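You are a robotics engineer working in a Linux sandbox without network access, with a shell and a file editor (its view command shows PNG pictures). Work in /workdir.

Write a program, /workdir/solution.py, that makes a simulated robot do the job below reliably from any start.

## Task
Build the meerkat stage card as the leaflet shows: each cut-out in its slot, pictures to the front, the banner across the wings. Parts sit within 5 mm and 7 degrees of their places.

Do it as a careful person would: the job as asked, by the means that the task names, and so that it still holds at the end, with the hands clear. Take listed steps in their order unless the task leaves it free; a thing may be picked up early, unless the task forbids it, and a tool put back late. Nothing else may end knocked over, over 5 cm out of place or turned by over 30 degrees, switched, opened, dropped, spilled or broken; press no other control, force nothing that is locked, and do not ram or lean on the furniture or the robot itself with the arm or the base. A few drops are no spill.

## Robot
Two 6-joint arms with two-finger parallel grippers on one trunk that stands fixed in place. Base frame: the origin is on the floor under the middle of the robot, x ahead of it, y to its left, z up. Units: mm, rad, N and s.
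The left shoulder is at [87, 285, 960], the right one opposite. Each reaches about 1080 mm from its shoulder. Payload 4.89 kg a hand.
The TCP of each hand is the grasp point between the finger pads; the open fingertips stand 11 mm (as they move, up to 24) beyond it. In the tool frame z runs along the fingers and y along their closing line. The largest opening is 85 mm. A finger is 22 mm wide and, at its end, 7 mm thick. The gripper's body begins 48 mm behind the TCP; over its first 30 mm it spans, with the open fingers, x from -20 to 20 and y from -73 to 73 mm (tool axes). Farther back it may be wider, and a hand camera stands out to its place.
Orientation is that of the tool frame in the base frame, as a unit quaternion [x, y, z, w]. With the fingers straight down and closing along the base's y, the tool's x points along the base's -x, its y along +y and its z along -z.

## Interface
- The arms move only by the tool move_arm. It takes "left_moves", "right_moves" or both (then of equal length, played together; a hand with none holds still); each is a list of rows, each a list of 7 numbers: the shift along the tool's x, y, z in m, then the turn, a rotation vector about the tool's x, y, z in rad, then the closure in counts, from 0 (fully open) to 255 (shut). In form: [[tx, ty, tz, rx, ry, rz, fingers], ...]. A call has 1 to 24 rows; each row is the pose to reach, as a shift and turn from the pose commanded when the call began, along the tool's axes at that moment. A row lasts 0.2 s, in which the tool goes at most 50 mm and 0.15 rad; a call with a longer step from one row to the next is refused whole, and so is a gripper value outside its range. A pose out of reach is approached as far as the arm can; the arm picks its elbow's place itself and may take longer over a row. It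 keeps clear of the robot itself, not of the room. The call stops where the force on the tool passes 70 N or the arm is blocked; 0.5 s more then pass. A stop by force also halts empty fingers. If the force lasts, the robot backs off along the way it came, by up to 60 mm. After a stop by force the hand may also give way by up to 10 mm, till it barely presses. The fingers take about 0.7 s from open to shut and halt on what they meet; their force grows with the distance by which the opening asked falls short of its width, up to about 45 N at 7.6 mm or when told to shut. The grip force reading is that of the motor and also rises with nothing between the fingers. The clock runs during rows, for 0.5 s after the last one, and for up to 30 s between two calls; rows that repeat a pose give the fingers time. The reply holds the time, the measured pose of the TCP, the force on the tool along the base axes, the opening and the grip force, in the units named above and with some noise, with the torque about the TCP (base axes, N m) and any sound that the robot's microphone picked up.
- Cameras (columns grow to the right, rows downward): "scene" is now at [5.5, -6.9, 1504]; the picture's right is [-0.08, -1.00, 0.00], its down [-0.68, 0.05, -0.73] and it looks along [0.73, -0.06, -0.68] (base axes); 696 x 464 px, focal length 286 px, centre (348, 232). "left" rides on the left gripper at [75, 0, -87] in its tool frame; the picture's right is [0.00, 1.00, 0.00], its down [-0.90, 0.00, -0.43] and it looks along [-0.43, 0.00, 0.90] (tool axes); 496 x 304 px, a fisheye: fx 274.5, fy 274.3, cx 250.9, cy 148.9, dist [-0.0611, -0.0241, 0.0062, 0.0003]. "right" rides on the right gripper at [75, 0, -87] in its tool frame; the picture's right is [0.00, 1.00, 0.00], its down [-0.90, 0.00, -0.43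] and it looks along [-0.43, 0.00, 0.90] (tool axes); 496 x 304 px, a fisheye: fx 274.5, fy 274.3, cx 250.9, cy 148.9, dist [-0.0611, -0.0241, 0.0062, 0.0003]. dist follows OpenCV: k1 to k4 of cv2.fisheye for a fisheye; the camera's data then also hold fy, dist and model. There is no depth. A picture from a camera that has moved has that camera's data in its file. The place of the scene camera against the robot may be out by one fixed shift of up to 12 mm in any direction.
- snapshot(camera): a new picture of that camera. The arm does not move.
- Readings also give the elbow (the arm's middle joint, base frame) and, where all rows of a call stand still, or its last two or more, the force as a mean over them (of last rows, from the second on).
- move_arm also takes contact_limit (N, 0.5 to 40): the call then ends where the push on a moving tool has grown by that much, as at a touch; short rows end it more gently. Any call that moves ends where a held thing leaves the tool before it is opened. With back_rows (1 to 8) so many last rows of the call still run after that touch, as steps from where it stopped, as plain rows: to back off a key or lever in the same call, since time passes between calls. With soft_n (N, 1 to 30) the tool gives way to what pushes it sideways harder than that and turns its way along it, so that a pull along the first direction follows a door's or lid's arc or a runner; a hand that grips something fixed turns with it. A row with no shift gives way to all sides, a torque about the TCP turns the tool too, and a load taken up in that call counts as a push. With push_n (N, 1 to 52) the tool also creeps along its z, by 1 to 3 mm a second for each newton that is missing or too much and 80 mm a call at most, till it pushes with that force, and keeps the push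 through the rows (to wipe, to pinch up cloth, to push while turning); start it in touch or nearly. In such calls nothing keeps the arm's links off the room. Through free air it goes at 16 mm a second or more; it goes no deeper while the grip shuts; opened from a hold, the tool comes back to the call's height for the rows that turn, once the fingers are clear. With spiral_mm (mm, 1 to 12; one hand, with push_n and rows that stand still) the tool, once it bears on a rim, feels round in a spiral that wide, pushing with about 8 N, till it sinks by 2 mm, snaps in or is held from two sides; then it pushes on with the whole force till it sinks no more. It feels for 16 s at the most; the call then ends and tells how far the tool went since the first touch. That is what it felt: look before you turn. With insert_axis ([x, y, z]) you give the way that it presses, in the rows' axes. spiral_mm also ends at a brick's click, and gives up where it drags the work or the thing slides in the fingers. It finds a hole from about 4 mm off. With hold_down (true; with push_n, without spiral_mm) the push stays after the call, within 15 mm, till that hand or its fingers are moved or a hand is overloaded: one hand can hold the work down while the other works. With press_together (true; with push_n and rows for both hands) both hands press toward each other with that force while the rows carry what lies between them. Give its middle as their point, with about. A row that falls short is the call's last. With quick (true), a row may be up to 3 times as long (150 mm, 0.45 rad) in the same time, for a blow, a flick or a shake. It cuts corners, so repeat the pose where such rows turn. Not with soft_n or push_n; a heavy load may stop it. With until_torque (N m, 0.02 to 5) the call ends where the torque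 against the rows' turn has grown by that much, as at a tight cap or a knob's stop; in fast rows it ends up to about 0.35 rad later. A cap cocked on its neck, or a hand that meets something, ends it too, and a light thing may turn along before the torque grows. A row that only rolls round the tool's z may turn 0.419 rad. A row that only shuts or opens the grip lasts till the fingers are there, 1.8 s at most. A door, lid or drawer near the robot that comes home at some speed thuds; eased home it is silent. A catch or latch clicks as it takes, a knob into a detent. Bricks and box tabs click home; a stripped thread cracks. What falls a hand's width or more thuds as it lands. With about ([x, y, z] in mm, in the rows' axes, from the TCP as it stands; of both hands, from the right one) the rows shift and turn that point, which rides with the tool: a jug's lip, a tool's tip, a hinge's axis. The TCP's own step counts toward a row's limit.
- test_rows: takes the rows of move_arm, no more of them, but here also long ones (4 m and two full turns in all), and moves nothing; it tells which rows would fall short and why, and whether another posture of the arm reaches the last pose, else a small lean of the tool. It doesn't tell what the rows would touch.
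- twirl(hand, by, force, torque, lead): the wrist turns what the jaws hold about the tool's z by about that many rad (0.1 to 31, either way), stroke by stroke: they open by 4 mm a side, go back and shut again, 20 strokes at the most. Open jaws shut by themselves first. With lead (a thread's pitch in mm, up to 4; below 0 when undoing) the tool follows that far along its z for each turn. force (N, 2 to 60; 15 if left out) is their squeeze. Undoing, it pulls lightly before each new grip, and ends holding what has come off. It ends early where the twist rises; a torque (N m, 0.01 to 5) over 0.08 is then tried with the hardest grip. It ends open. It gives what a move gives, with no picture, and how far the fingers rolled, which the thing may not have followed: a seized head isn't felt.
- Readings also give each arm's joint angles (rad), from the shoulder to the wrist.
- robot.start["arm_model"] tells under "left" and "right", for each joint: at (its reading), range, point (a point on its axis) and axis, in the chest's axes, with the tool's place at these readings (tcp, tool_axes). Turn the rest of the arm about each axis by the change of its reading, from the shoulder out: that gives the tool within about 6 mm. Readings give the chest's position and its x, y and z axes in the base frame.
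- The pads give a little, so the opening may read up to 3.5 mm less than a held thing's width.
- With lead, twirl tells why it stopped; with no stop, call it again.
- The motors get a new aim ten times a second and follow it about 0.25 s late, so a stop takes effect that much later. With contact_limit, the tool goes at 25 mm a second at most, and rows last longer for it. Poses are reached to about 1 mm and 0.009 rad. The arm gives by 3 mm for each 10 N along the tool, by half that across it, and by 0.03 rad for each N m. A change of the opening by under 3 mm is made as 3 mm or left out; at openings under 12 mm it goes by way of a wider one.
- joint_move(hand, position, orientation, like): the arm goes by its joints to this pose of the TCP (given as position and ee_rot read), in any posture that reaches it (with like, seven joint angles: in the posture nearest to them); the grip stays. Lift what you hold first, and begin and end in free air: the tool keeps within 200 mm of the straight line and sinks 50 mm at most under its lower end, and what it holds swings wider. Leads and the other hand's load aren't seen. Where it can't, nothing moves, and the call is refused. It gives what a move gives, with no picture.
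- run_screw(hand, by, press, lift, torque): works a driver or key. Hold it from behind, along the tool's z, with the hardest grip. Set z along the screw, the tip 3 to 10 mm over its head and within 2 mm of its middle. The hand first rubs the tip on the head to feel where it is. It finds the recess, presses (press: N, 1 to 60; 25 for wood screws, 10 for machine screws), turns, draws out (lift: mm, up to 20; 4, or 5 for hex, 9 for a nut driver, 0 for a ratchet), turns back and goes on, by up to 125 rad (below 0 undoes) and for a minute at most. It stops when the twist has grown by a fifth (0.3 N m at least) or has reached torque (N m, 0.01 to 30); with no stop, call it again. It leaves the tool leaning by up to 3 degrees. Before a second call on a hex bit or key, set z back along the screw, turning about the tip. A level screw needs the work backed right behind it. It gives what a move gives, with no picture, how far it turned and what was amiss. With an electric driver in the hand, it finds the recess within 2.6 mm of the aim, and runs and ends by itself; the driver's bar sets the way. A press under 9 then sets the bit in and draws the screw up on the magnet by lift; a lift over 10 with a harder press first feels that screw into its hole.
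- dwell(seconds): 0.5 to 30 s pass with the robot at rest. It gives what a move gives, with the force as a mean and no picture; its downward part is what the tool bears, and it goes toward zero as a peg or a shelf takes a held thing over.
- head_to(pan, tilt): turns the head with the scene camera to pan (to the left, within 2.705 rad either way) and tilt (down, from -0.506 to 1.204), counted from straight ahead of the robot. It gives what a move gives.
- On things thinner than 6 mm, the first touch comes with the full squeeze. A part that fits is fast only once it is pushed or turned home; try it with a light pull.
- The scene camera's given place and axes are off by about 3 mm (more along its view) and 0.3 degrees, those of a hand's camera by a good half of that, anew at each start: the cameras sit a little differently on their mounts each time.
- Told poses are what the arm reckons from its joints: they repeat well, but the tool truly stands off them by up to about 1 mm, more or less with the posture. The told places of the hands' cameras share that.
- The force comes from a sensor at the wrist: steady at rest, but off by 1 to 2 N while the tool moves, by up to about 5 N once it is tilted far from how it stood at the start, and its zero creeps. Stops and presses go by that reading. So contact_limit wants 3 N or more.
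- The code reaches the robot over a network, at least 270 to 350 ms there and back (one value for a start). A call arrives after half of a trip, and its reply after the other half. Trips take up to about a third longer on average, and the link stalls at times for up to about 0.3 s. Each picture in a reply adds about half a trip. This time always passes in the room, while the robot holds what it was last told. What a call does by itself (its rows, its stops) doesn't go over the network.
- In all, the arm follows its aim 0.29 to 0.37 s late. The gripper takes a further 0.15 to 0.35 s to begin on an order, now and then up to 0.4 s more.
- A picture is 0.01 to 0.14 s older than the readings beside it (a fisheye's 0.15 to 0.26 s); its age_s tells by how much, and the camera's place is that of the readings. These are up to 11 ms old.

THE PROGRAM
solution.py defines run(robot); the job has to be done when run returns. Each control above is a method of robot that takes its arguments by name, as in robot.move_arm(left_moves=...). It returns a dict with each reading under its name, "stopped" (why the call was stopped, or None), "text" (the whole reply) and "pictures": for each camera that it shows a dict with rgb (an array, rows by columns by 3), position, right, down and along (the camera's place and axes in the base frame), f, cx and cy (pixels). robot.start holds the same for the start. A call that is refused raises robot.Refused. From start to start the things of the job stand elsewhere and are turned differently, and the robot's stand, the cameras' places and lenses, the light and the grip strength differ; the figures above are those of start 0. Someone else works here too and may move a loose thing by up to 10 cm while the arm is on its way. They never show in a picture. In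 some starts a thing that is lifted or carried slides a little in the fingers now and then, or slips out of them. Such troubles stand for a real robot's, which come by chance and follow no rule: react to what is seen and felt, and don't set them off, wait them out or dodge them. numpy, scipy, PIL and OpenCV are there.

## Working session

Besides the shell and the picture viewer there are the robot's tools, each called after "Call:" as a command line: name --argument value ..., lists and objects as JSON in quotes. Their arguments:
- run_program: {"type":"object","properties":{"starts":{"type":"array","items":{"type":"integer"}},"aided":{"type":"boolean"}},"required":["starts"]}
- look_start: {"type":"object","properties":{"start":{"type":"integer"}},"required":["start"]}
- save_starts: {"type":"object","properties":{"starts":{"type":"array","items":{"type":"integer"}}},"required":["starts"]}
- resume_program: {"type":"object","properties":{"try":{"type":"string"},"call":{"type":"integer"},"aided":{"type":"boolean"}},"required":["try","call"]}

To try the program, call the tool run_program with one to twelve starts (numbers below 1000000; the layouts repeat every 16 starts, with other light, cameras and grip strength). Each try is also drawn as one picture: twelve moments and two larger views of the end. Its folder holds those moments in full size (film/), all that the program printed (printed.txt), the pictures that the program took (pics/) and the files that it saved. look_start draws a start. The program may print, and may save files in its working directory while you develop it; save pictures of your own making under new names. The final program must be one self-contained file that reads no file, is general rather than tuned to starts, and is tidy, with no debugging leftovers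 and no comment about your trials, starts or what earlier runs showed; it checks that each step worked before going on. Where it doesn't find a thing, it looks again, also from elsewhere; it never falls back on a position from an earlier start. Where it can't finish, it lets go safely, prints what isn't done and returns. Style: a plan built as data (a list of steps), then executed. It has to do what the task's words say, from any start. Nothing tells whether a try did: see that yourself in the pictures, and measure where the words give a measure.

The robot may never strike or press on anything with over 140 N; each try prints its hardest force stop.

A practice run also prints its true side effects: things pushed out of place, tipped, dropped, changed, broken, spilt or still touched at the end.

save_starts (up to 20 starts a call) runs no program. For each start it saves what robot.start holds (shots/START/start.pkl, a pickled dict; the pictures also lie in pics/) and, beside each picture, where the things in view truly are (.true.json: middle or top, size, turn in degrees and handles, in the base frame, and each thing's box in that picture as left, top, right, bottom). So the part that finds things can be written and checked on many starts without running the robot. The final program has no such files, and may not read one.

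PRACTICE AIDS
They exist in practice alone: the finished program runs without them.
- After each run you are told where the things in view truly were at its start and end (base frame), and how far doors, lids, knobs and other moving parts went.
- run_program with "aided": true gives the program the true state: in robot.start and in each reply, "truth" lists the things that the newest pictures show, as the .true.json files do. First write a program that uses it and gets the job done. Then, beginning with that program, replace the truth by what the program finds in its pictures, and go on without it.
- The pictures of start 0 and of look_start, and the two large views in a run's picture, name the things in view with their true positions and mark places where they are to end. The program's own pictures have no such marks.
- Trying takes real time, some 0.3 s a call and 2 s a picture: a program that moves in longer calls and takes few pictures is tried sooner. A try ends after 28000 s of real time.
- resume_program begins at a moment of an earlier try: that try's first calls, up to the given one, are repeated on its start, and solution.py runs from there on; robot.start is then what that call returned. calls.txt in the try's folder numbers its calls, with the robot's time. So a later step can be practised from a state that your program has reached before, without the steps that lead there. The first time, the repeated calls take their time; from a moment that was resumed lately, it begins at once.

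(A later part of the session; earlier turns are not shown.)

```bash
cd /workdir && ls -la . src dev runs && cat src/a_kit.py src/b_card.py
```

```text
.:
total 40
drwxr-xr-x  8 agent agent 4096 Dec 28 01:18 .
drwxr-xr-x 22 root  root  4096 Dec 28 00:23 ..
drwxr-xr-x  2 agent agent 4096 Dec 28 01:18 dev
drwxr-xr-x  2 agent agent 4096 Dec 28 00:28 pics
drwxr-xr-x  9 agent agent 4096 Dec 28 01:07 runs
drwxr-xr-x 18 agent agent 4096 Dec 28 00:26 shots
-rw-r--r--  1 agent agent 4346 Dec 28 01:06 solution.py
drwxr-xr-x  2 agent agent 4096 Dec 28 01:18 src
drwxr-xr-x  3 agent agent 4096 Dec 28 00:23 start0

dev:
total 3344
drwxr-xr-x 2 agent agent    4096 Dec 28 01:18 .
drwxr-xr-x 8 agent agent    4096 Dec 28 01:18 ..
-rw-r--r-- 1 agent agent 3370140 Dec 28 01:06 cal0.pkl
-rw-r--r-- 1 agent agent    3803 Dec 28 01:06 cal1.py
-rw-r--r-- 1 agent agent    1791 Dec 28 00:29 cam.py
-rw-r--r-- 1 agent agent    2177 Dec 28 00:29 lib0.py
-rw-r--r-- 1 agent agent    2408 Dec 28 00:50 lib1.py
-rw-r--r-- 1 agent agent    2804 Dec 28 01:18 plan0.py
-rw-r--r-- 1 agent agent    2141 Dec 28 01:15 shapes0.py
-rw-r--r-- 1 agent agent    2548 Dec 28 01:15 snap.py
-rw-r--r-- 1 agent agent     682 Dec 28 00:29 t1.py
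-rw-r--r-- 1 agent agent    1416 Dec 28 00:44 t2.py
-rw-r--r-- 1 agent agent     801 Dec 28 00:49 t3.py
-rw-r--r-- 1 agent agent    2281 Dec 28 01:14 trace.py

runs:
total 36
drwxr-xr-x 9 agent agent 4096 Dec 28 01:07 .
drwxr-xr-x 8 agent agent 4096 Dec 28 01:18 ..
drwxr-xr-x 3 agent agent 4096 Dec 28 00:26 002_start1
drwxr-xr-x 4 agent agent 4096 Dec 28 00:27 003_start0
drwxr-xr-x 4 agent agent 4096 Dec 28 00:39 004_start0
drwxr-xr-x 4 agent agent 4096 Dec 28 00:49 005_start0
drwxr-xr-x 4 agent agent 4096 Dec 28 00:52 006_start0
drwxr-xr-x 4 agent agent 4096 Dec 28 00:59 007_start0
drwxr-xr-x 4 agent agent 4096 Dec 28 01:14 008_start0

src:
total 24
drwxr-xr-x 2 agent agent 4096 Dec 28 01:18 .
drwxr-xr-x 8 agent agent 4096 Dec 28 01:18 ..
-rw-r--r-- 1 agent agent 7279 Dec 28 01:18 a_kit.py
-rw-r--r-- 1 agent agent 5465 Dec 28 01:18 b_card.py
"""Builds the meerkat stage card.

The plinth, the racks and the cut-outs are found by matching their outlines in
the pictures.  A plan of steps in the leaflet's order is then made and carried
out.  One hand carries a cut-out and sees it edge-on over its slot, the other
looks at its face; the last fraction of a millimetre is found by feel.

Units are mm, rad and N.  Poses are 4 x 4 matrices.  A flat thing's own frame
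has u to the right, v up its face and n out of its face; a cut-out's origin is
in the middle of its shoulders, the plinth's and a rack's in the middle of the top.
"""
from dataclasses import dataclass, field

import cv2
import numpy as np
from scipy.ndimage import gaussian_filter1d
from scipy.optimize import least_squares
from scipy.spatial.transform import Rotation


# ------------------------------------------------------------------ the kit

def mirrored(half):
    return [(-u, v) for u, v in half] + [(u, v) for u, v in half[::-1] if u]


@dataclass
class Shape:
    tab: float              # width of the tab
    tint: tuple             # log(red / green), log(blue / green), against the plinth's top
    figure: list            # outline of the coloured figure, clockwise
    margin: float = 0.0     # white card around the figure
    dyed: bool = False      # its cut edges have its colour


THICKNESS = 3.0
TAB_DEPTH = 14.0
SHAPES = {
    "sky": Shape(90, (-0.45, 0.50), mirrored([(95, 0), (95, 106), (93, 110), (89, 112)])),
    "sun": Shape(16, (0.10, -0.90), mirrored([
        (13, 0), (13, 7), (6, 7), (6, 52), (13, 55), (19, 61), (22.3, 68.5), (23, 75), (21.5, 82),
        (17, 89.5), (11, 94), (4, 96.7)])),
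    "high dune": Shape(44, (0.40, -0.60), [
        (-45, 0), (-45, 40), (-40, 45), (-32, 49.5), (-22, 52), (-12, 50.5), (-2, 46), (10, 39),
        (22, 30), (34, 22.5), (45, 17.5), (45, 0)]),
    "low dune": Shape(38, (0.35, 0.10), [
        (-45, 0), (-45, 15.5), (-30, 21.5), (-15, 30), (0, 37), (10, 40), (22, 41.3), (34, 39),
        (45, 33), (45, 0)]),
    "tree": Shape(22, (-0.45, -0.45), [
        (-2, -1), (-1.5, 15), (-2, 30), (-5, 42), (-10, 54), (-16, 62), (-31, 62.3), (-33.5, 64.5),
        (-32, 69), (-22, 76), (-10, 80.5), (2, 81.7), (14, 80), (25, 74.5), (32, 68), (33.5, 64.5),
        (31, 62.3), (17, 62), (10, 52), (5, 40), (3, 30), (3.5, 15), (2, -1)], 2.5),
    "termite mound": Shape(26, (0.75, -0.15), [
        (-20.5, 0), (-21.3, 13), (-19, 20), (-12, 27.5), (-8.5, 33), (-7.7, 40), (-7.5, 52),
        (-5, 57.5), (0, 60), (3, 58.5), (4, 54), (4, 42), (6, 39.8), (12, 41), (14.5, 40),
        (15.5, 34), (14.5, 12), (15.5, 7.5), (21, 7), (21, 0)]),
    "trotting meerkat": Shape(30, (0.22, -0.30), [
        (-11.5, 3), (-8, 7), (-7.5, 12), (-11, 18), (-18, 22), (-20.5, 25.5), (-19, 27.5),
        (-10, 29.7), (-5, 28), (-3, 24), (8, 25), (13, 24), (16.5, 29), (17.5, 38), (15.5, 46.5),
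        (17.5, 48.5), (20.3, 44), (20.3, 32), (19, 24), (16.5, 18), (17.5, 4), (11, 3), (12, 8),
        (9, 12.5), (-2, 12.5), (-4, 7), (-8, 3)], 2.5),
    "standing meerkat": Shape(24, (0.22, -0.30), [
        (-19, 3), (-19, 8), (-16.5, 16), (-14, 26), (-13, 38), (-10, 50), (-6, 58), (-6, 64),
        (-7.5, 69), (-5, 73.5), (0, 75), (7, 72), (12, 71.5), (13, 68.5), (10, 65.5), (5, 63.5),
        (6, 55), (11, 49), (13.5, 43), (11, 40.5), (8, 42), (7, 30), (3.5, 23), (9, 19), (16, 15),
        (18.7, 9), (17, 3.5), (12, 2), (0, 3.7), (-14, 2.3)], 2.5),
    "meerkat pup": Shape(19, (0.22, -0.30), [
        (-14.3, 3), (-13, 8), (-8.5, 12.5), (-7.5, 20), (-6, 28), (-11, 34), (-10.5, 37), (-3, 37),
        (3, 35), (5.3, 30.5), (4.5, 26), (6.5, 13), (12, 8), (14, 3.5), (12, 2.5), (0, 3.3)], 2.5),
    "grass": Shape(28, (-0.15, -0.40), mirrored([
        (21, 0), (21, 7), (18, 13.5), (13.5, 18.5), (7, 20), (0, 22)])),
    "boulder": Shape(20, (0.0, 0.12), mirrored([
        (18.5, 0), (18.2, 7), (15.5, 13), (11, 18), (5.5, 21), (0, 21.7)])),
    "aloe": Shape(14, (-0.55, 0.10), mirrored([
        (15, 0), (15, 10), (18, 13), (18, 16.5), (15, 19), (11.5, 20), (12, 26), (9, 28), (4, 28),
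        (2.5, 32), (0, 33)])),
    "wing": Shape(30, (0.35, 0.75), mirrored([
        (21, 0), (16, 104), (12, 120), (5, 120), (2, 116), (2, 104)]), dyed=True),
    "banner": Shape(0, (0.0, 0.08), mirrored([
        (105.5, -14), (107.5, -9), (107.5, 0), (112.5, 0), (112.5, -9), (114.5, -14), (124, -14),
        (124, 24)])[::1]),
}

# The leaflet, in its order: the shape, its place on the plinth (u, v, height) and its turn.
LEAFLET = [
    ("sky", (0, 78, 0), 0), ("sun", (48, 50, 0), 0),
    ("high dune", (-48, 22, 0), 0), ("low dune", (48, 22, 0), 0),
    ("termite mound", (68, -6, 0), 0), ("tree", (-58, -6, 0), 0),
    ("trotting meerkat", (-56, -34, 0), 0), ("meerkat pup", (46, -34, 0), 0),
    ("standing meerkat", (0, -34, 0), 0),
    ("boulder", (-24, -64, 0), 0), ("aloe", (22, -64, 0), 0),
    ("grass", (-70, -64, 0), 0), ("grass", (70, -64, 0), 0),
    ("wing", (-110, -64, 0), np.pi / 2), ("wing", (110, -64, 0), -np.pi / 2),
    ("banner", (0, -64, 104), 0),
]
PLINTH_SIZE = (250, 190)
SLOT_FRAME = (6, 10)        # the printed frame of a slot: how much longer than the tab, how wide
RACK_SIZES = [(200, 280), (280, 180)]
RACK_TINT = (0.18, -0.25)


# ----------------------------------------------------------------- geometry

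UP = np.array([0.0, 0.0, 1.0])


def turn(vector):
    return Rotation.from_rotvec(vector).as_matrix()


def turn_of(matrix):
    return Rotation.from_matrix(matrix[:3, :3]).as_rotvec()


def pose(position=(0, 0, 0), axes=np.eye(3)):
    result = np.eye(4)
    result[:3, :3], result[:3, 3] = axes, position
    return result


def shift(u=0.0, v=0.0, n=0.0, angle=0.0):
    """A shift along a frame's axes with a turn about the third."""
    return pose((u, v, n), turn((0, 0, angle)))


def small_move(x):
    """Three shifts in mm and three turns in mrad, as a pose."""
    return pose(x[:3], turn(np.asarray(x[3:6]) / 1000))


def inverse(frame):
    return pose(-frame[:3, :3].T @ frame[:3, 3], frame[:3, :3].T)


def apply(frame, points):
    return np.asarray(points, float) @ frame[:3, :3].T + frame[:3, 3]


def lifted(frame, height):
    return pose(height * UP) @ frame


def upright(u, v, height=0.0, angle=0.0):
    """A card standing on a level top, in the frame of that top."""
    return shift(u, v, height, angle) @ pose(axes=turn((np.pi / 2, 0, 0)))


def flat(points, n=0.0):
    return np.column_stack([points, np.broadcast_to(n, len(points))])


def rectangle(width, height, u=0.0, v=0.0):
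    return [(u + a * width / 2, v + b * height / 2) for a, b in ((-1, -1), (-1, 1), (1, 1), (1, -1))]


def edge_points(polygon, spacing, closed=True, inset=0.0):
    """Points along a clockwise outline, with their outward normals."""
    corners = np.array(polygon, float)
    points, normals = [], []
    for a, b in list(zip(corners, np.roll(corners, -1, 0)))[:None if closed else -1]:
        length = np.linalg.norm(b - a)
        along = (b - a) / length
        count = max(1, round((length - 2 * inset) / spacing))
        for k in range(count):
            points.append(a + along * (inset + (length - 2 * inset) * (k + 0.5) / count))
            normals.append((-along[1], along[0]))
    return np.array(points), np.array(normals)


class Outline:
    """What is derived from a shape: its area and its edges."""
    CORNER = np.array([-130.0, -20.0])

    def __init__(self, shape):
        self.shape = shape
        figure = np.array(shape.figure, float)
        self.top = figure[:, 1].max() + shape.margin
        coloured = self._filled(figure)
        self.area = coloured
        if shape.margin:
            foot = max(shape.tab / 2 + 6, np.abs(figure[figure[:, 1] < 10, 0]).max() + shape.margin)
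            self.area = cv2.dilate(coloured, cv2.getStructuringElement(cv2.MORPH_ELLIPSE, (11, 11)))
            self.area |= self._filled(rectangle(2 * foot, 7, 0, 3.5))
        points, normals = edge_points(figure, max(1.5, cv2.arcLength(np.float32(figure), True) / 130))
        real = (np.abs(points[:, 1]) > 0.1) | (np.abs(points[:, 0]) > shape.tab / 2 + 1)
        self.points, self.normals = points[real], normals[real]
        if shape.tab:
            self.area = self.area | self._filled(rectangle(shape.tab, TAB_DEPTH, 0, -TAB_DEPTH / 2))
            half = shape.tab / 2
            for side, spacing in (([(half, 0), (half, -TAB_DEPTH)], 0.5),
                                  ([(half, -TAB_DEPTH), (-half, -TAB_DEPTH)], 2.0),
                                  ([(-half, -TAB_DEPTH), (-half, 0)], 0.5)):
                points, normals = edge_points(side, spacing, closed=False, inset=2)
                self.points = np.vstack([self.points, points])
                self.normals = np.vstack([self.normals, normals])
        self.cells = self._grid(self.area, 2)
        self.cloud = flat(self._grid(self.area, 5))
        self.cloud = np.vstack([self.cloud, flat(self.points + shape.margin * self.normals)])
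        inner = self._grid(cv2.erode(coloured, np.ones((7, 7), np.uint8)), 2)
        inner = inner[inner[:, 1] > 3]
        self.inner = inner[::max(1, len(inner) // 40)]

    def _filled(self, polygon):
        image = np.zeros((300, 520), np.uint8)
        return cv2.fillPoly(image, [np.int32(np.round((np.array(polygon) - self.CORNER) * 2))], 1)

    def _grid(self, image, spacing):
        rows, columns = np.nonzero(image[::2 * spacing, ::2 * spacing])
        return np.column_stack([columns, rows]) * spacing + self.CORNER

    def covers(self, points):
        cell = np.clip(np.round((points[:, :2] - self.CORNER) * 2), 0, (519, 299)).astype(int)
        return self.area[cell[:, 1], cell[:, 0]] > 0


OUTLINES = {name: Outline(shape) for name, shape in SHAPES.items()}


# -------------------------------------------------------- reach and clearance

FINGERTIP = 24.0            # the shut fingertips stand this far beyond the TCP
PAD = (11.0, 37.0)          # a pad's half width and its length
OPEN_GAP = 15.0             # the opening with which a card is approached and left
CAMERA_PLACE = np.array([75.0, 0.0, -87.0])
CAMERA_TILT = np.radians(25.5)
FINGERS_DOWN = np.diag([-1.0, 1.0, -1.0])


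def hand_boxes():
    """The hand at OPEN_GAP as boxes in the tool frame: middles and half sizes."""
    spans = [(0, 7, 11, 14), (7, 42, 11, 20), (42, 115, 19, 26), (95, 115, 19, 48), (113, 180, 39, 43),
             (180, 330, 60, 60), (90, 100, 14, 66), (100, 108, 14, 58)]
    spans += [(back, back + 6, 14, 28 + 0.8 * (back - 42)) for back in range(42, 90, 6)]
    boxes = [((0, 0, FINGERTIP - (a + b) / 2), (x, y, (b - a) / 2)) for a, b, x, y in spans]
    boxes += [((-42, 0, -104), (15, 18, 20)), ((66, 0, -98), (30, 20, 22))]
    return tuple(np.array(column, float) for column in zip(*boxes))


BOX_MIDDLES, BOX_HALVES = hand_boxes()


def clearance(tool, points, floor):
    """The least distance of the hand from the points and from a level floor."""
    lowest = (apply(tool, BOX_MIDDLES)[:, 2] - BOX_HALVES @ np.abs(tool[2, :3])).min()
    local = apply(inverse(tool), points)
    local = local[(np.abs(local[:, 1]) < 90) & (np.abs(local[:, 0]) < 115) & (local[:, 2] < 45)]
    if not len(local):
        return lowest - floor
    outside = np.maximum(np.abs(local[:, None] - BOX_MIDDLES) - BOX_HALVES, 0)
    return min(lowest - floor, np.sqrt((outside ** 2).sum(-1).min()))


class Reach:
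    """How far a tool pose lies within an arm's reach, from the arm's model."""

    def __init__(self, start, side):
        model = start["arm_model"][side]
        point = np.array(model["point"]) + start["chest position"]
        self.base = point[0]
        across = np.array(model["axis"][1])
        wrist = point[6] + model["tool_axes"][2] * np.dot(point[5] - point[6], model["tool_axes"][2]) \
            if False else point[6] + np.array(model["tool_axes"][2]) * np.dot(point[5] - point[6], model["tool_axes"][2])
        self.offset = (wrist - self.base) @ across
        self.span = sum(np.linalg.norm(np.cross(point[b] - point[a], across)) for a, b in ((1, 3), (3, 4)))
        self.knuckle = np.linalg.norm(wrist - point[5])
        self.hand = np.linalg.norm(model["tcp"] + np.array(start["chest position"]) - wrist)

    def __call__(self, tool):
        wrist = tool[:3, 3] - self.hand * tool[:3, 2] - self.base
        heading = np.arctan2(wrist[1], wrist[0]) - np.arcsin(self.offset / np.hypot(*wrist[:2]))
        across = np.array([-np.sin(heading), np.cos(heading), 0.0])
        knuckle = np.cross(tool[:3, 2], across)
        if np.linalg.norm(knuckle) < 0.3:
            return -np.inf
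        end = wrist - self.offset * across - self.knuckle * knuckle / np.linalg.norm(knuckle)
        return self.span - np.linalg.norm(end)
```

```bash
cd /workdir && cat dev/lib1.py dev/cam.py dev/plan0.py solution.py
```

```text
import numpy as np, cv2, pickle
from scipy.spatial.transform import Rotation as Rot
np.set_printoptions(precision=2,suppress=True,linewidth=200)
DOWN=np.diag([-1.,1,-1])
def rot(v): return Rot.from_rotvec(v).as_matrix()
def rv(R): return Rot.from_matrix(R).as_rotvec()
def att(yaw=0,pitch=0,tilt=0):
    return rot(np.radians([-tilt,-pitch,0]))@rot([0,0,np.radians(yaw)])@DOWN
def split(R):
    z=-R[:,2]; ax=np.cross([0,0,1],z); n=np.linalg.norm(ax)
    lean=ax*(np.arctan2(n,z[2])/n if n>1e-9 else 1)
    Y=rot(-lean)@R@DOWN
    return np.array([lean[0],lean[1],np.arctan2(Y[1,0],Y[0,0])])
def join(a): return rot([a[0],a[1],0])@rot([0,0,a[2]])@DOWN
def counts(gap): return float(np.clip(255*(1-gap/85.),0,255))
LOG={}
class Arm:
    def __init__(s, robot, name):
        s.robot=robot; s.name=name; s.grip=0 if robot.start[name+'_finger_gap']>10 else 255
        s.upd(robot.start); s.cp=s.p.copy(); s.cR=s.R.copy()
    def upd(s,r):
        s.r=r
        s.p=np.array(r[s.name+'_position'],float)
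        s.R=Rot.from_quat(r[s.name+'_ee_rot']).as_matrix()
        s.f=np.array(r[s.name+'_force']); s.m=np.array(r[s.name+'_moment']); s.gap=r[s.name+'_finger_gap']
    def go(s,p,R=None,grip=None,step=45,hold=0,**kw):
        p=np.array(p,float); R=s.cR if R is None else R
        if grip is not None: s.grip=grip
        a,b=split(s.cR),split(R); p0=s.cp
        n=max(1,int(np.ceil(max(np.linalg.norm(p-p0)/step,(np.linalg.norm((a-b)[:2])+abs(a[2]-b[2]))/0.14))))
        path=[(p0+(p-p0)*i/n,join(a+(b-a)*i/n)) for i in range(1,n+1)]; path+=[path[-1]]*hold
        while path:
            part,path=path[:24],path[24:]
            rows=[[*map(float,s.cR.T@(q-s.cp)/1000),*map(float,rv(s.cR.T@Q)),s.grip] for q,Q in part]
            s.upd(s.robot.move_arm(**{s.name+'_moves':rows},**kw))
            if s.r['stopped']:
                d=p-p0; t=(s.p-p0)@d/(d@d); s.cp=p0+d*t; s.cR=join(a+(b-a)*t); return
            s.cp,s.cR=part[-1]
    def rel(s,d,**kw): s.go(s.cp+d,**kw)
    def fingers(s,c): s.go(s.cp,grip=c)
    def err(s): return '%s %s'%(s.p-s.cp,rv(s.R@s.cR.T)*1000)
    def say(s,tag):
        print(tag,'t',s.r['t'],'p',s.p,'f',s.f,'m',s.m,'gap',s.gap,s.r[s.name+'_grip_force'],(s.r['stopped'] or '')[:60])
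    def shot(s,name):
        r=s.robot.snapshot(camera=s.name); r['state']=s.r; LOG[name]=r
        return r['pictures'][s.name]
def dump(): pickle.dump(LOG,open('log.pkl','wb'))
import numpy as np, cv2, pickle, json
from scipy.spatial.transform import Rotation as Rot
def axes(pic):
    M=np.array([pic['right'],pic['down'],pic['along']],float).T
    u,s,vt=np.linalg.svd(M); return u@vt
def project(pic,P,pos=None,M=None):
    M=axes(pic) if M is None else M; pos=np.array(pic['position']) if pos is None else pos
    c=(np.asarray(P,float)-pos)@M
    if 'dist' in pic:
        r=np.hypot(c[...,0],c[...,1])+1e-12; th=np.arctan2(r,c[...,2]); k=pic['dist']; t2=th*th
        td=th*(1+t2*(k[0]+t2*(k[1]+t2*(k[2]+t2*k[3]))))
        return np.stack([pic['f']*td*c[...,0]/r+pic['cx'],pic['fy']*td*c[...,1]/r+pic['cy']],-1)
    return np.stack([pic['f']*c[...,0]/c[...,2]+pic['cx'],pic['f']*c[...,1]/c[...,2]+pic['cy']],-1)
def rays(pic,uv,M=None):
    M=axes(pic) if M is None else M
    uv=np.asarray(uv,float)
    x=(uv[...,0]-pic['cx'])/pic['f']; y=(uv[...,1]-pic['cy'])/pic.get('fy',pic['f'])
    if 'dist' in pic:
        td=np.hypot(x,y)+1e-12; th=td.copy(); k=pic['dist']
        for _ in range(20):
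            t2=th*th; th=td/(1+t2*(k[0]+t2*(k[1]+t2*(k[2]+t2*k[3]))))
        d=np.stack([np.sin(th)*x/td,np.sin(th)*y/td,np.cos(th)],-1)
    else:
        d=np.stack([x,y,np.ones_like(x)],-1); d/=np.linalg.norm(d,axis=-1,keepdims=True)
    return d@M.T
def rectify(pic,o,u,v,w,h,s=4,pos=None,M=None):
    """o: top-left corner; u: along columns; v: along rows; w,h mm; s px/mm"""
    a,b=np.meshgrid((np.arange(int(w*s))+.5)/s,(np.arange(int(h*s))+.5)/s)
    P=np.array(o,float)+a[...,None]*np.array(u,float)+b[...,None]*np.array(v,float)
    q=project(pic,P,pos,M).astype(np.float32)
    return cv2.remap(pic['rgb'],q[...,0],q[...,1],cv2.INTER_CUBIC)
def save(n,im): cv2.imwrite('/workdir/pics/'+n+'.png',np.ascontiguousarray(im[...,::-1] if im.ndim==3 else im))
import sys,pickle,json,time
exec(open('/workdir/src/a_kit.py').read()+open('/workdir/src/b_card.py').read())
np.set_printoptions(precision=1,suppress=True,linewidth=200)
st=pickle.load(open('/workdir/shots/0/start.pkl','rb'))
RE={s:Reach(st,s) for s in('left','right')}
print(vars(RE['left']),vars(RE['right']))
G=pose(axes=turn((0,0,-np.pi/2))@FINGERS_DOWN)
for p in [(862,91,875),(902,159,885),(869,-5,875),(860,235,861),(915,275,1030),(915,255,1040)]: print(p,RE['left'](pose(p)@G))
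def grasps(name):
    o=OUTLINES[name]; out=[]
    for t in np.radians(np.arange(-70,71,10)):
        back=np.array([-np.sin(t),np.cos(t)]); side=np.array([np.cos(t),np.sin(t)])
        a=o.cells@side; b=o.cells@back
        for c in np.arange(np.ceil(a.min()/4)*4+4,a.max()-3,4 if name not in('sky','banner') else 12):
            strip=np.sort(b[abs(a-c)<=PAD[0]])[::-1]
            for area in (180,300):
                if len(strip)<=area//4: continue
                tip=strip[area//4]
                if strip[0]-tip>30 or b[abs(a-c)<22].max()-tip>55: continue
                q=c*side+tip*back
                for cam in(1,-1):
                    z=np.r_[-back,0]; x=np.r_[cam*side,0]
                    out.append((np.degrees(t),q,area,cam,pose(np.r_[q+FINGERTIP*back,0],np.column_stack([x,np.cross(z,x),z]))))
    return out
RACK={'sky':[(915,275)],'sun':[(860,235)],'high dune':[(805,-335)],'low dune':[(750,230)],'tree':[(860,-240)],'termite mound':[(805,275)],'trotting meerkat':[(750,330)],'standing meerkat':[(805,337)],'meerkat pup':[(695,213)],'grass':[(695,335),(805,-225)],'boulder':[(695,275)],'aloe':[(805,213)],'wing':[(860,335),(860,-350)],'banner':[(750,-295)]}
parts=[];used={}
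PL=shift(820,0,758,-np.pi/2)
for n,p,a in LEAFLET:
    k=used[n]=used.get(n,-1)+1; x,y=RACK[n][k]
    parts.append([n,shift(x,y,758,-np.pi/2)@upright(0,0),PL@upright(*p,a)])
for i,(n,src,dst) in enumerate(parts):
    cloud=np.vstack([apply(q[2] if j<i else q[1],OUTLINES[q[0]].cloud) for j,q in enumerate(parts) if j!=i])
    gs=[g for g in grasps(n) if abs(g[0])<15 or g[3]*g[0]>0]
    C=np.array([[min(clearance(lifted(f@g[4],h),cloud,758) for h in(0,15,30,50)) for f in(src,dst)] for g in gs])-0
    line=n+': '
    for dx,dy in[(0,0),(0,50),(0,-50),(50,0),(50,50),(50,-50)]:
        D=pose((dx,dy,0)); best=None
        for s in RE:
            for g,c in zip(gs,C):
                r=min(RE[s](lifted(D@f@g[4],22)) for f in(src,dst))
                if r<5: continue
                sc=min(c.min(),9)-abs(g[0])/40-abs(g[1][0])/30+(g[2]>200)*1.5
                if best is None or sc>best[0]: best=(sc,s,g,c,r)
        if best: _,s,g,c,r=best; line+='\n    %s %s t%d %s a%d c%s r%d'%((dx,dy),s[0],round(g[0]),g[1],g[2],c,r)
        else: line+='\n    %s none'%((dx,dy),)
    print(line.replace('\n   ',' |'))
import numpy as np, cv2, pickle
from scipy.spatial.transform import Rotation as Rot
np.set_printoptions(precision=2,suppress=True,linewidth=200)
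DOWN=np.diag([-1.,1,-1])
def rot(v): return Rot.from_rotvec(v).as_matrix()
def rv(R): return Rot.from_matrix(R).as_rotvec()
def att(yaw=0,pitch=0,tilt=0):
    return rot(np.radians([-tilt,-pitch,0]))@rot([0,0,np.radians(yaw)])@DOWN
def split(R):
    z=-R[:,2]; ax=np.cross([0,0,1],z); n=np.linalg.norm(ax)
    lean=ax*(np.arctan2(n,z[2])/n if n>1e-9 else 1)
    Y=rot(-lean)@R@DOWN
    return np.array([lean[0],lean[1],np.arctan2(Y[1,0],Y[0,0])])
def join(a): return rot([a[0],a[1],0])@rot([0,0,a[2]])@DOWN
def counts(gap): return float(np.clip(255*(1-gap/85.),0,255))
LOG={}
class Arm:
    def __init__(s, robot, name):
        s.robot=robot; s.name=name; s.grip=0 if robot.start[name+'_finger_gap']>10 else 255
        s.upd(robot.start); s.cp=s.p.copy(); s.cR=s.R.copy()
    def upd(s,r):
        s.r=r
        s.p=np.array(r[s.name+'_position'],float)
        s.R=Rot.from_quat(r[s.name+'_ee_rot']).as_matrix()
        s.f=np.array(r[s.name+'_force']); s.m=np.array(r[s.name+'_moment']); s.gap=r[s.name+'_finger_gap']
    def go(s,p,R=None,grip=None,step=45,hold=0,**kw):
        p=np.array(p,float); R=s.cR if R is None else R
        if grip is not None: s.grip=grip
        a,b=split(s.cR),split(R); p0=s.cp
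        n=max(1,int(np.ceil(max(np.linalg.norm(p-p0)/step,(np.linalg.norm((a-b)[:2])+abs(a[2]-b[2]))/0.14))))
        path=[(p0+(p-p0)*i/n,join(a+(b-a)*i/n)) for i in range(1,n+1)]; path+=[path[-1]]*hold
        while path:
            part,path=path[:24],path[24:]
            rows=[[*map(float,s.cR.T@(q-s.cp)/1000),*map(float,rv(s.cR.T@Q)),s.grip] for q,Q in part]
            s.upd(s.robot.move_arm(**{s.name+'_moves':rows},**kw))
            if s.r['stopped']:
                d=p-p0; t=(s.p-p0)@d/(d@d); s.cp=p0+d*t; s.cR=join(a+(b-a)*t); return
            s.cp,s.cR=part[-1]
    def rel(s,d,**kw): s.go(s.cp+d,**kw)
    def fingers(s,c): s.go(s.cp,grip=c)
    def err(s): return '%s %s'%(s.p-s.cp,rv(s.R@s.cR.T)*1000)
    def say(s,tag):
        print(tag,'t',s.r['t'],'p',s.p,'f',s.f,'m',s.m,'gap',s.gap,s.r[s.name+'_grip_force'],(s.r['stopped'] or '')[:60])
    def shot(s,name):
        r=s.robot.snapshot(camera=s.name); r['state']=s.r; LOG[name]=r
        return r['pictures'][s.name]
def dump(): pickle.dump(LOG,open('log.pkl','wb'))

def run(robot):
    L=Arm(robot,'left'); R=Arm(robot,'right')
    P=[('pup',695,213,798,-3,9),('boulder',695,275,780,0,8),('grass',695,335,780,0,8),('low',750,230,800,-25,9),('trot',750,330,809,-16,12),
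       ('stand',805,337,835,1,9),('mound',805,275,818,0,10),('aloe',805,213,791,0,9),('sun',860,235,855,0,9),('wing',860,335,878,0,14),
       ('banner',750,-295,782,0,8),('high',805,-335,810,22,9),('tree',860,-240,843,0,8)]
    for name,x,y,top,dy,dep in P:
        A,B=(L,R) if y>0 else (R,L)
        sg=np.sign(y); G=att(-90*sg)
        if name in('pup','banner'):
            A.go([600,350*sg,1020],att(),0); B.go([560,-300*sg,1050],att(),0)
        # standing in the rack
        A.go([x-100,y,1020],att(0,0),0)
        h=(top+758)/2; pit=35; C=np.array([x-140,y,h+85]); Rr=att(0,pit)
        if name in('sun','wing','tree'): pit=55; C=np.array([x-150,y,h+45]); Rr=att(0,pit)
        A.go(C-Rr@[75,0,-87],Rr,hold=2); A.shot(name+'_rack')
        A.go([x-100,y,1020],att(0,0))
        z=top-dep+24
        A.go([x,y+dy,1000],G,counts(18)); A.go([x,y+dy,z+20]); A.go([x,y+dy,z],step=6,contact_limit=8); A.fingers(255)
        A.rel([0,0,20],step=5); A.go([x,y+dy,1020])
        # face up over the blue table in front of the plinth
        hh=(top-744)/2-dep+24
        A.go([760,100*sg,1020]); A.go([700,dy+0,865+hh]); A.say(name)
        pit=20; Rr=att(0,pit); C=np.array([700-(150 if name=='banner' else 150),0,865+60])
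        Rr=att(0,42); B.go(C-Rr@[75,0,-87]-[60,0,-40],Rr,0);B.go(C-Rr@[75,0,-87],Rr,hold=2)
        B.shot(name+'_face'); LOG[name+'_face']['holder']=A.r
        B.rel([-60,-100*sg,60])
        A.go([760,100*sg,1020]); A.go([x,y+dy,1020]); A.go([x,y+dy,z+18]); A.rel([0,0,-18],step=2,contact_limit=4)
        if A.r['stopped']:
            A.upd(robot.move_arm(**{A.name+'_moves':[[0,0,0,0,0,0,255]]*2},push_n=4,spiral_mm=3)); A.cp=A.p.copy()
        A.fingers(counts(18)); A.go([x,y+dy,1020])
        dump()
```

View /workdir/start0/pics/000_scene.png

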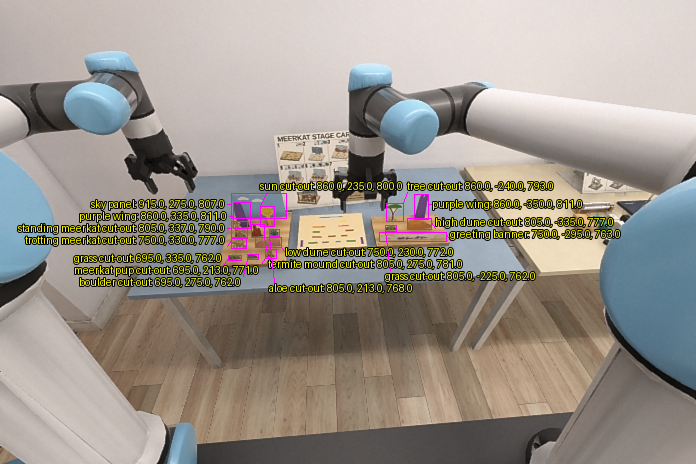

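```bash
cd /workdir && cat dev/cal1.py; ls pics; ls runs/008_start0 runs/008_start0/pics | head -50; cat runs/008_start0/printed.txt | head -30; cat shots/0/pics/*scene*.true.json | head -c 3000
```

```text
import sys; sys.path.insert(0,'/workdir/dev')
from cam import *
from scipy.optimize import least_squares
from scipy.ndimage import map_coordinates, gaussian_filter1d
np.set_printoptions(precision=2,suppress=True,linewidth=200)
log=pickle.load(open('/workdir/runs/005_start0/log.pkl','rb'))
S=dict(sky=(77,0,96),sun=(49,-48,22),high=(21,48,50),low=(21,-48,44),tree=(-7,58,28),mound=(-7,-68,32),trot=(-35,56,36),stand=(-35,0,30),pup=(-35,-46,25),
 gl=(-65,70,34),bo=(-65,24,26),al=(-65,-22,20),gr=(-65,-70,34),wl=(-65,110,-36),wr=(-65,-110,-36))
def rect(x,y,a,b,st=3):
    P=[];N=[];I=[]
    for k,(n,h,l) in enumerate([((1,0),a,b),((-1,0),a,b),((0,1),b,a),((0,-1),b,a)]):
        m=max(2,int(l/st))
        for t in np.linspace(-l/2+2,l/2-2,m):
            P.append([x+n[0]*h/2+abs(n[1])*t,y+n[1]*h/2+abs(n[0])*t,0]); N.append([*n,0]); I.append(k)
    return P,N,I
P=[];N=[];I=[]
for j,(x,y,l) in enumerate(list(S.values())+[(0,0,0)]):
    p,n,i=rect(x,y,*((10,l) if l>0 else (-l,10))) if l else rect(0,0,190,250,8)
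    P+=p;N+=n;I+=[4*j+k for k in i]
P=np.array(P,float);N=np.array(N,float);I=np.array(I)
def measure(pic,pos,M,W,Nw,w):
    s=np.arange(-w-1,w+1.01,.25)
    q=project(pic,W[:,None]+s[None,:,None]*Nw[:,None],pos,M)
    im=pic['rgb'].astype(np.float32)
    c=cv2.remap(im,q[...,0].astype(np.float32),q[...,1].astype(np.float32),cv2.INTER_CUBIC)
    ok=(q[...,0].min(1)>8)&(q[...,0].max(1)<488)&(q[...,1].min(1)>3)&(q[...,1].max(1)<300)&(c[:,-1].max(-1)>90)
    ref=c[:,-1]; g=gaussian_filter1d(c,2,axis=1,order=1,mode='nearest')
    # chroma+luma gradient
    r=np.linalg.norm(g,axis=-1)
    k=r[:,4:-4].argmax(1)+4; ar=np.arange(len(k))
    a,b,cc=r[ar,k-1],r[ar,k],r[ar,k+1]
    ok&=(b>a)&(b>cc)&(b>2)
    off=s[k]+.25*np.clip(.5*(a-cc)/(a-2*b+cc-1e-9),-1,1)
    return off,ok
out={}
for hand in('right','left'):
    pics=[log['cal_%s_%d'%(hand,i)]['pictures'][hand] for i in range(9)]
    def cam(pic,x,d=np.zeros(6)):
        M=axes(pic); return np.array(pic['position'])+M@x[:3]+d[:3], Rot.from_rotvec(d[3:]/1000).as_matrix()@M@Rot.from_rotvec(x[3:6]/1000).as_matrix()
    def plinth(x): return np.array([820,0,758])+x[6:9],Rot.from_rotvec(x[9:12]/1000).as_matrix()
    x=np.zeros(12)
    if hand=='right': x[:2]=[2,0]
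    for w in(4,3,2,1.5,1.5):
        o,R=plinth(x); obs=[]
        for pic in pics:
            pos,M=cam(pic,x); W=P@R.T+o; Nw=N@R.T
            off,ok=measure(pic,pos,M,W,Nw,w)
            obs.append((ok,rays(pic,project(pic,(W+off[:,None]*Nw)[ok],pos,M),np.eye(3))))
        def res1(x,pic,ok,d,dd=np.zeros(6)):
            o,R=plinth(x); pos,M=cam(pic,x,dd); c=(pos-o)@R; dw=d@M.T@R
            return ((c-dw*(c[2]/dw[:,2:])-P[ok])*N[ok]).sum(1)
        f=lambda x: np.concatenate([res1(x,p,*o) for p,o in zip(pics,obs)]); f0=f; f=lambda x,f0=f0: np.r_[f0(x),np.repeat(np.r_[x[8],x[11]]*.1,300)]
        r=least_squares(f,x,loss='cauchy',f_scale=.4); x=r.x
    print(hand,x,np.median(abs(r.fun)))
    allr=[];alli=[]
    for pic,(ok,d) in zip(pics,obs):
        q=least_squares(lambda dd:np.r_[res1(x,pic,ok,d,dd),dd[3:]*.05],np.zeros(6),loss='cauchy',f_scale=.3)
        print('  ',q.x,ok.sum(),np.median(abs(q.fun)).round(2)); allr.append(q.fun[:-3]); alli.append(I[ok])
    allr=np.concatenate(allr);alli=np.concatenate(alli)
    for j,n in enumerate(list(S)+['plinth']):
        m=[np.median(allr[alli==4*j+k]) for k in range(4)]
        print(n,'dx %.2f dy %.2f  sx %.2f sy %.2f'%((m[0]-m[1])/2,(m[2]-m[3])/2,m[0]+m[1],m[2]+m[3]),end=' | ')
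    print()
    out[hand]=x
    pic=pics[5 if hand=='left' else 4]; pos,M=cam(pic,x); o,R=plinth(x)
    out[hand+'im']=rectify(pic,o+R@[30,(125 if hand=='left' else 5),0],R@[0,-1,0],R@[-1,0,0],130,120,6,pos,M)
pickle.dump(out,open('/workdir/dev/cal0.pkl','wb'))
save('a',np.hstack([out['leftim'],out['rightim']]))
a.png
b.png
c.png
m0.png
m1.png
runs/008_start0:
calls.txt
film
film.png
log.pkl
pics
printed.txt
solution.py

runs/008_start0/pics:
000_left.json
000_left.png
000_right.json
000_right.png
000_scene.json
000_scene.png
006_left.json
006_left.png
022_right.json
022_right.png
036_left.json
036_left.png
052_right.json
052_right.png
065_left.json
065_left.png
080_right.json
080_right.png
093_left.json
093_left.png
107_right.json
107_right.png
119_left.json
119_left.png
133_right.json
133_right.png
145_left.json
145_left.png
158_right.json
158_right.png
170_left.json
170_left.png
183_right.json
183_right.png
194_left.json
194_left.png
207_right.json
207_right.png
218_left.json
218_left.png
pup t 27.8 p [699.9  -2.7 906.9] f [ 0.4 -0.1  0.2] m [0.   0.07 0.02] gap 2.8 39.1 
boulder t 74.9 p [700.2   0.1 899.5] f [ 0.7 -0.2  0. ] m [0.02 0.13 0.01] gap 2.8 39.2 
grass t 119.0 p [699.9   0.5 899.6] f [ 1.1 -0.3  0.2] m [0.03 0.16 0.01] gap 2.8 39.5 
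low t 161.6 p [700.  -24.8 907.8] f [ 1.  -0.2 -0.7] m [0.01 0.18 0.01] gap 2.8 40.0 
trot t 204.7 p [700.2 -15.7 909.8] f [ 0.2 -0.2  0.3] m [0.01 0.06 0.02] gap 3.2 40.4 
stand t 248.0 p [700.    0.9 926. ] f [ 0.7 -0.3 -0.2] m [0.02 0.13 0.01] gap 3.2 39.6 
mound t 289.7 p [700.2   0.1 916.5] f [ 0.5 -0.1  0.5] m [0.   0.09 0.02] gap 2.8 39.9 
aloe t 330.9 p [699.5  -0.5 904.2] f [ 0.5 -0.7  0.2] m [0.09 0.1  0.02] gap 3.2 39.2 
sun t 372.2 p [699.9  -0.2 936.5] f [ 1.2 -0.6 -0.1] m [0.07 0.19 0.01] gap 3.2 39.2 
wing t 421.5 p [698.8   0.8 942.9] f [ 0.9 -0.7 -0.3] m [0.08 0.17 0.01] gap 2.8 40.3 
banner t 466.5 p [700.    0.6 898.5] f [ 0.3 -0.2  0.4] m [ 0.05  0.03 -0.02] gap 2.8 39.7 
high t 514.4 p [699.6  22.3 911.3] f [ 0.8 -0.8  0.1] m [ 0.12  0.1  -0.02] gap 2.8 39.6 
tree t 559.5 p [698.6   0.5 928.8] f [ 0.  -0.4 -0.2] m [ 0.07  0.01 -0.01] gap 2.8 39.3 
{"time_s": 0.0, "things": [{"name": "sky panel", "centre": [915.0, 275.0, 807.0], "size": [190.0, 3.0, 126.0], "yaw": -90.0, "tilt": 0, "foot_top_z": [744.0, 870.0], "box": [231, 193, 286, 218]}, {"name": "sun cut-out", "centre": [860.0, 235.0, 800.0], "size": [46.0, 3.0, 111.0], "yaw": -90.0, "tilt": 0, "foot_top_z": [744.0, 855.0], "box": [260, 206, 274, 226]}, {"name": "high dune cut-out", "centre": [805.0, -335.0, 777.0], "size": [90.0, 3.0, 66.0], "yaw": -90.0, "tilt": 0, "foot_top_z": [744.0, 810.0], "box": [407, 218, 431, 229]}, {"name": "low dune cut-out", "centre": [750.0, 230.0, 772.0], "size": [90.0, 3.0, 55.0], "yaw": -90.0, "tilt": 0, "foot_top_z": [744.0, 800.0], "box": [255, 237, 281, 247]}, {"name": "tree cut-out", "centre": [860.0, -240.0, 793.0], "size": [72.0, 3.0, 98.0], "yaw": -90.0, "tilt": 0, "foot_top_z": [744.0, 843.0], "box": [386, 203, 403, 221]}, {"name": "termite mound cut-out",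 "centre": [805.0, 275.0, 781.0], "size": [43.0, 3.0, 74.0], "yaw": -90.0, "tilt": 0, "foot_top_z": [744.0, 818.0], "box": [251, 224, 264, 237]}, {"name": "trotting meerkat cut-out", "centre": [750.0, 330.0, 777.0], "size": [46.0, 3.0, 64.0], "yaw": -90.0, "tilt": 0, "foot_top_z": [744.0, 809.0], "box": [231, 237, 246, 248]}, {"name": "standing meerkat cut-out", "centre": [805.0, 337.0, 790.0], "size": [42.0, 3.0, 90.0], "yaw": -90.0, "tilt": 0, "foot_top_z": [744.0, 835.0], "box": [231, 221, 247, 238]}, {"name": "meerkat pup cut-out", "centre": [695.0, 213.0, 771.0], "size": [34.0, 3.0, 53.0], "yaw": -90.0, "tilt": 0, "foot_top_z": [744.0, 798.0], "box": [265, 249, 276, 258]}, {"name": "grass cut-out", "centre": [695.0, 335.0, 762.0], "size": [42.0, 3.0, 36.0], "yaw": -90.0, "tilt": 0, "foot_top_z": [744.0, 780.0], "box": [228, 255, 241, 260]}, {"name": "grass cut-out", "centre": [805.0, -225.0, 762.0], "size": [42.0, 3.0, 36.0], "yaw": -90.0, "tilt": 0, "foot_top_z": [744.0, 780.0], "box": [385, 225, 396, 231]}, {"name": "boulder cut-out", "centre": [695.0, 275.0, 762.0], "size": [37.0, 3.0, 36.0], "yaw": -90.0, "tilt": 0, "foot_top_z": [744.0, 780.0], "box": [247, 254, 258, 259]}, {"name": "aloe cut-out", "centre": [805.0, 213.0, 768.0], "size": [37.0, 3.0, 47.0], "yaw": -90.0, "tilt": 0, "foot_top_z": [744.0, 791.0], "box": [269, 229, 279, 236]}, {"name": "purple wing", "centre": [860.0, 335.0, 811.0], "size": [42.0, 3.0, 134.0], "yaw": -90.0, "tilt": 0, "foot_top_z": [744.0, 878.0], "box": [233, 202, 250, 228]}, {"name": "purple wing", "centre": [860.0, -350.0, 811.0], "size": [42.0, 3.0, 134.0], "yaw": -90.0, "tilt": 0, "foot_top_z": [744.0, 878.0], "box": [414, 194, 428, 219]}, {"name": "greeting banner", "centre": [750.0, -295.0, 763.0], "size": [248.0, 3.0, 38.0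], "yaw": -90.0, "tilt": 0, "foot_top_z": [744.0, 782.0], "box": [379, 232, 446, 241]}]}
```

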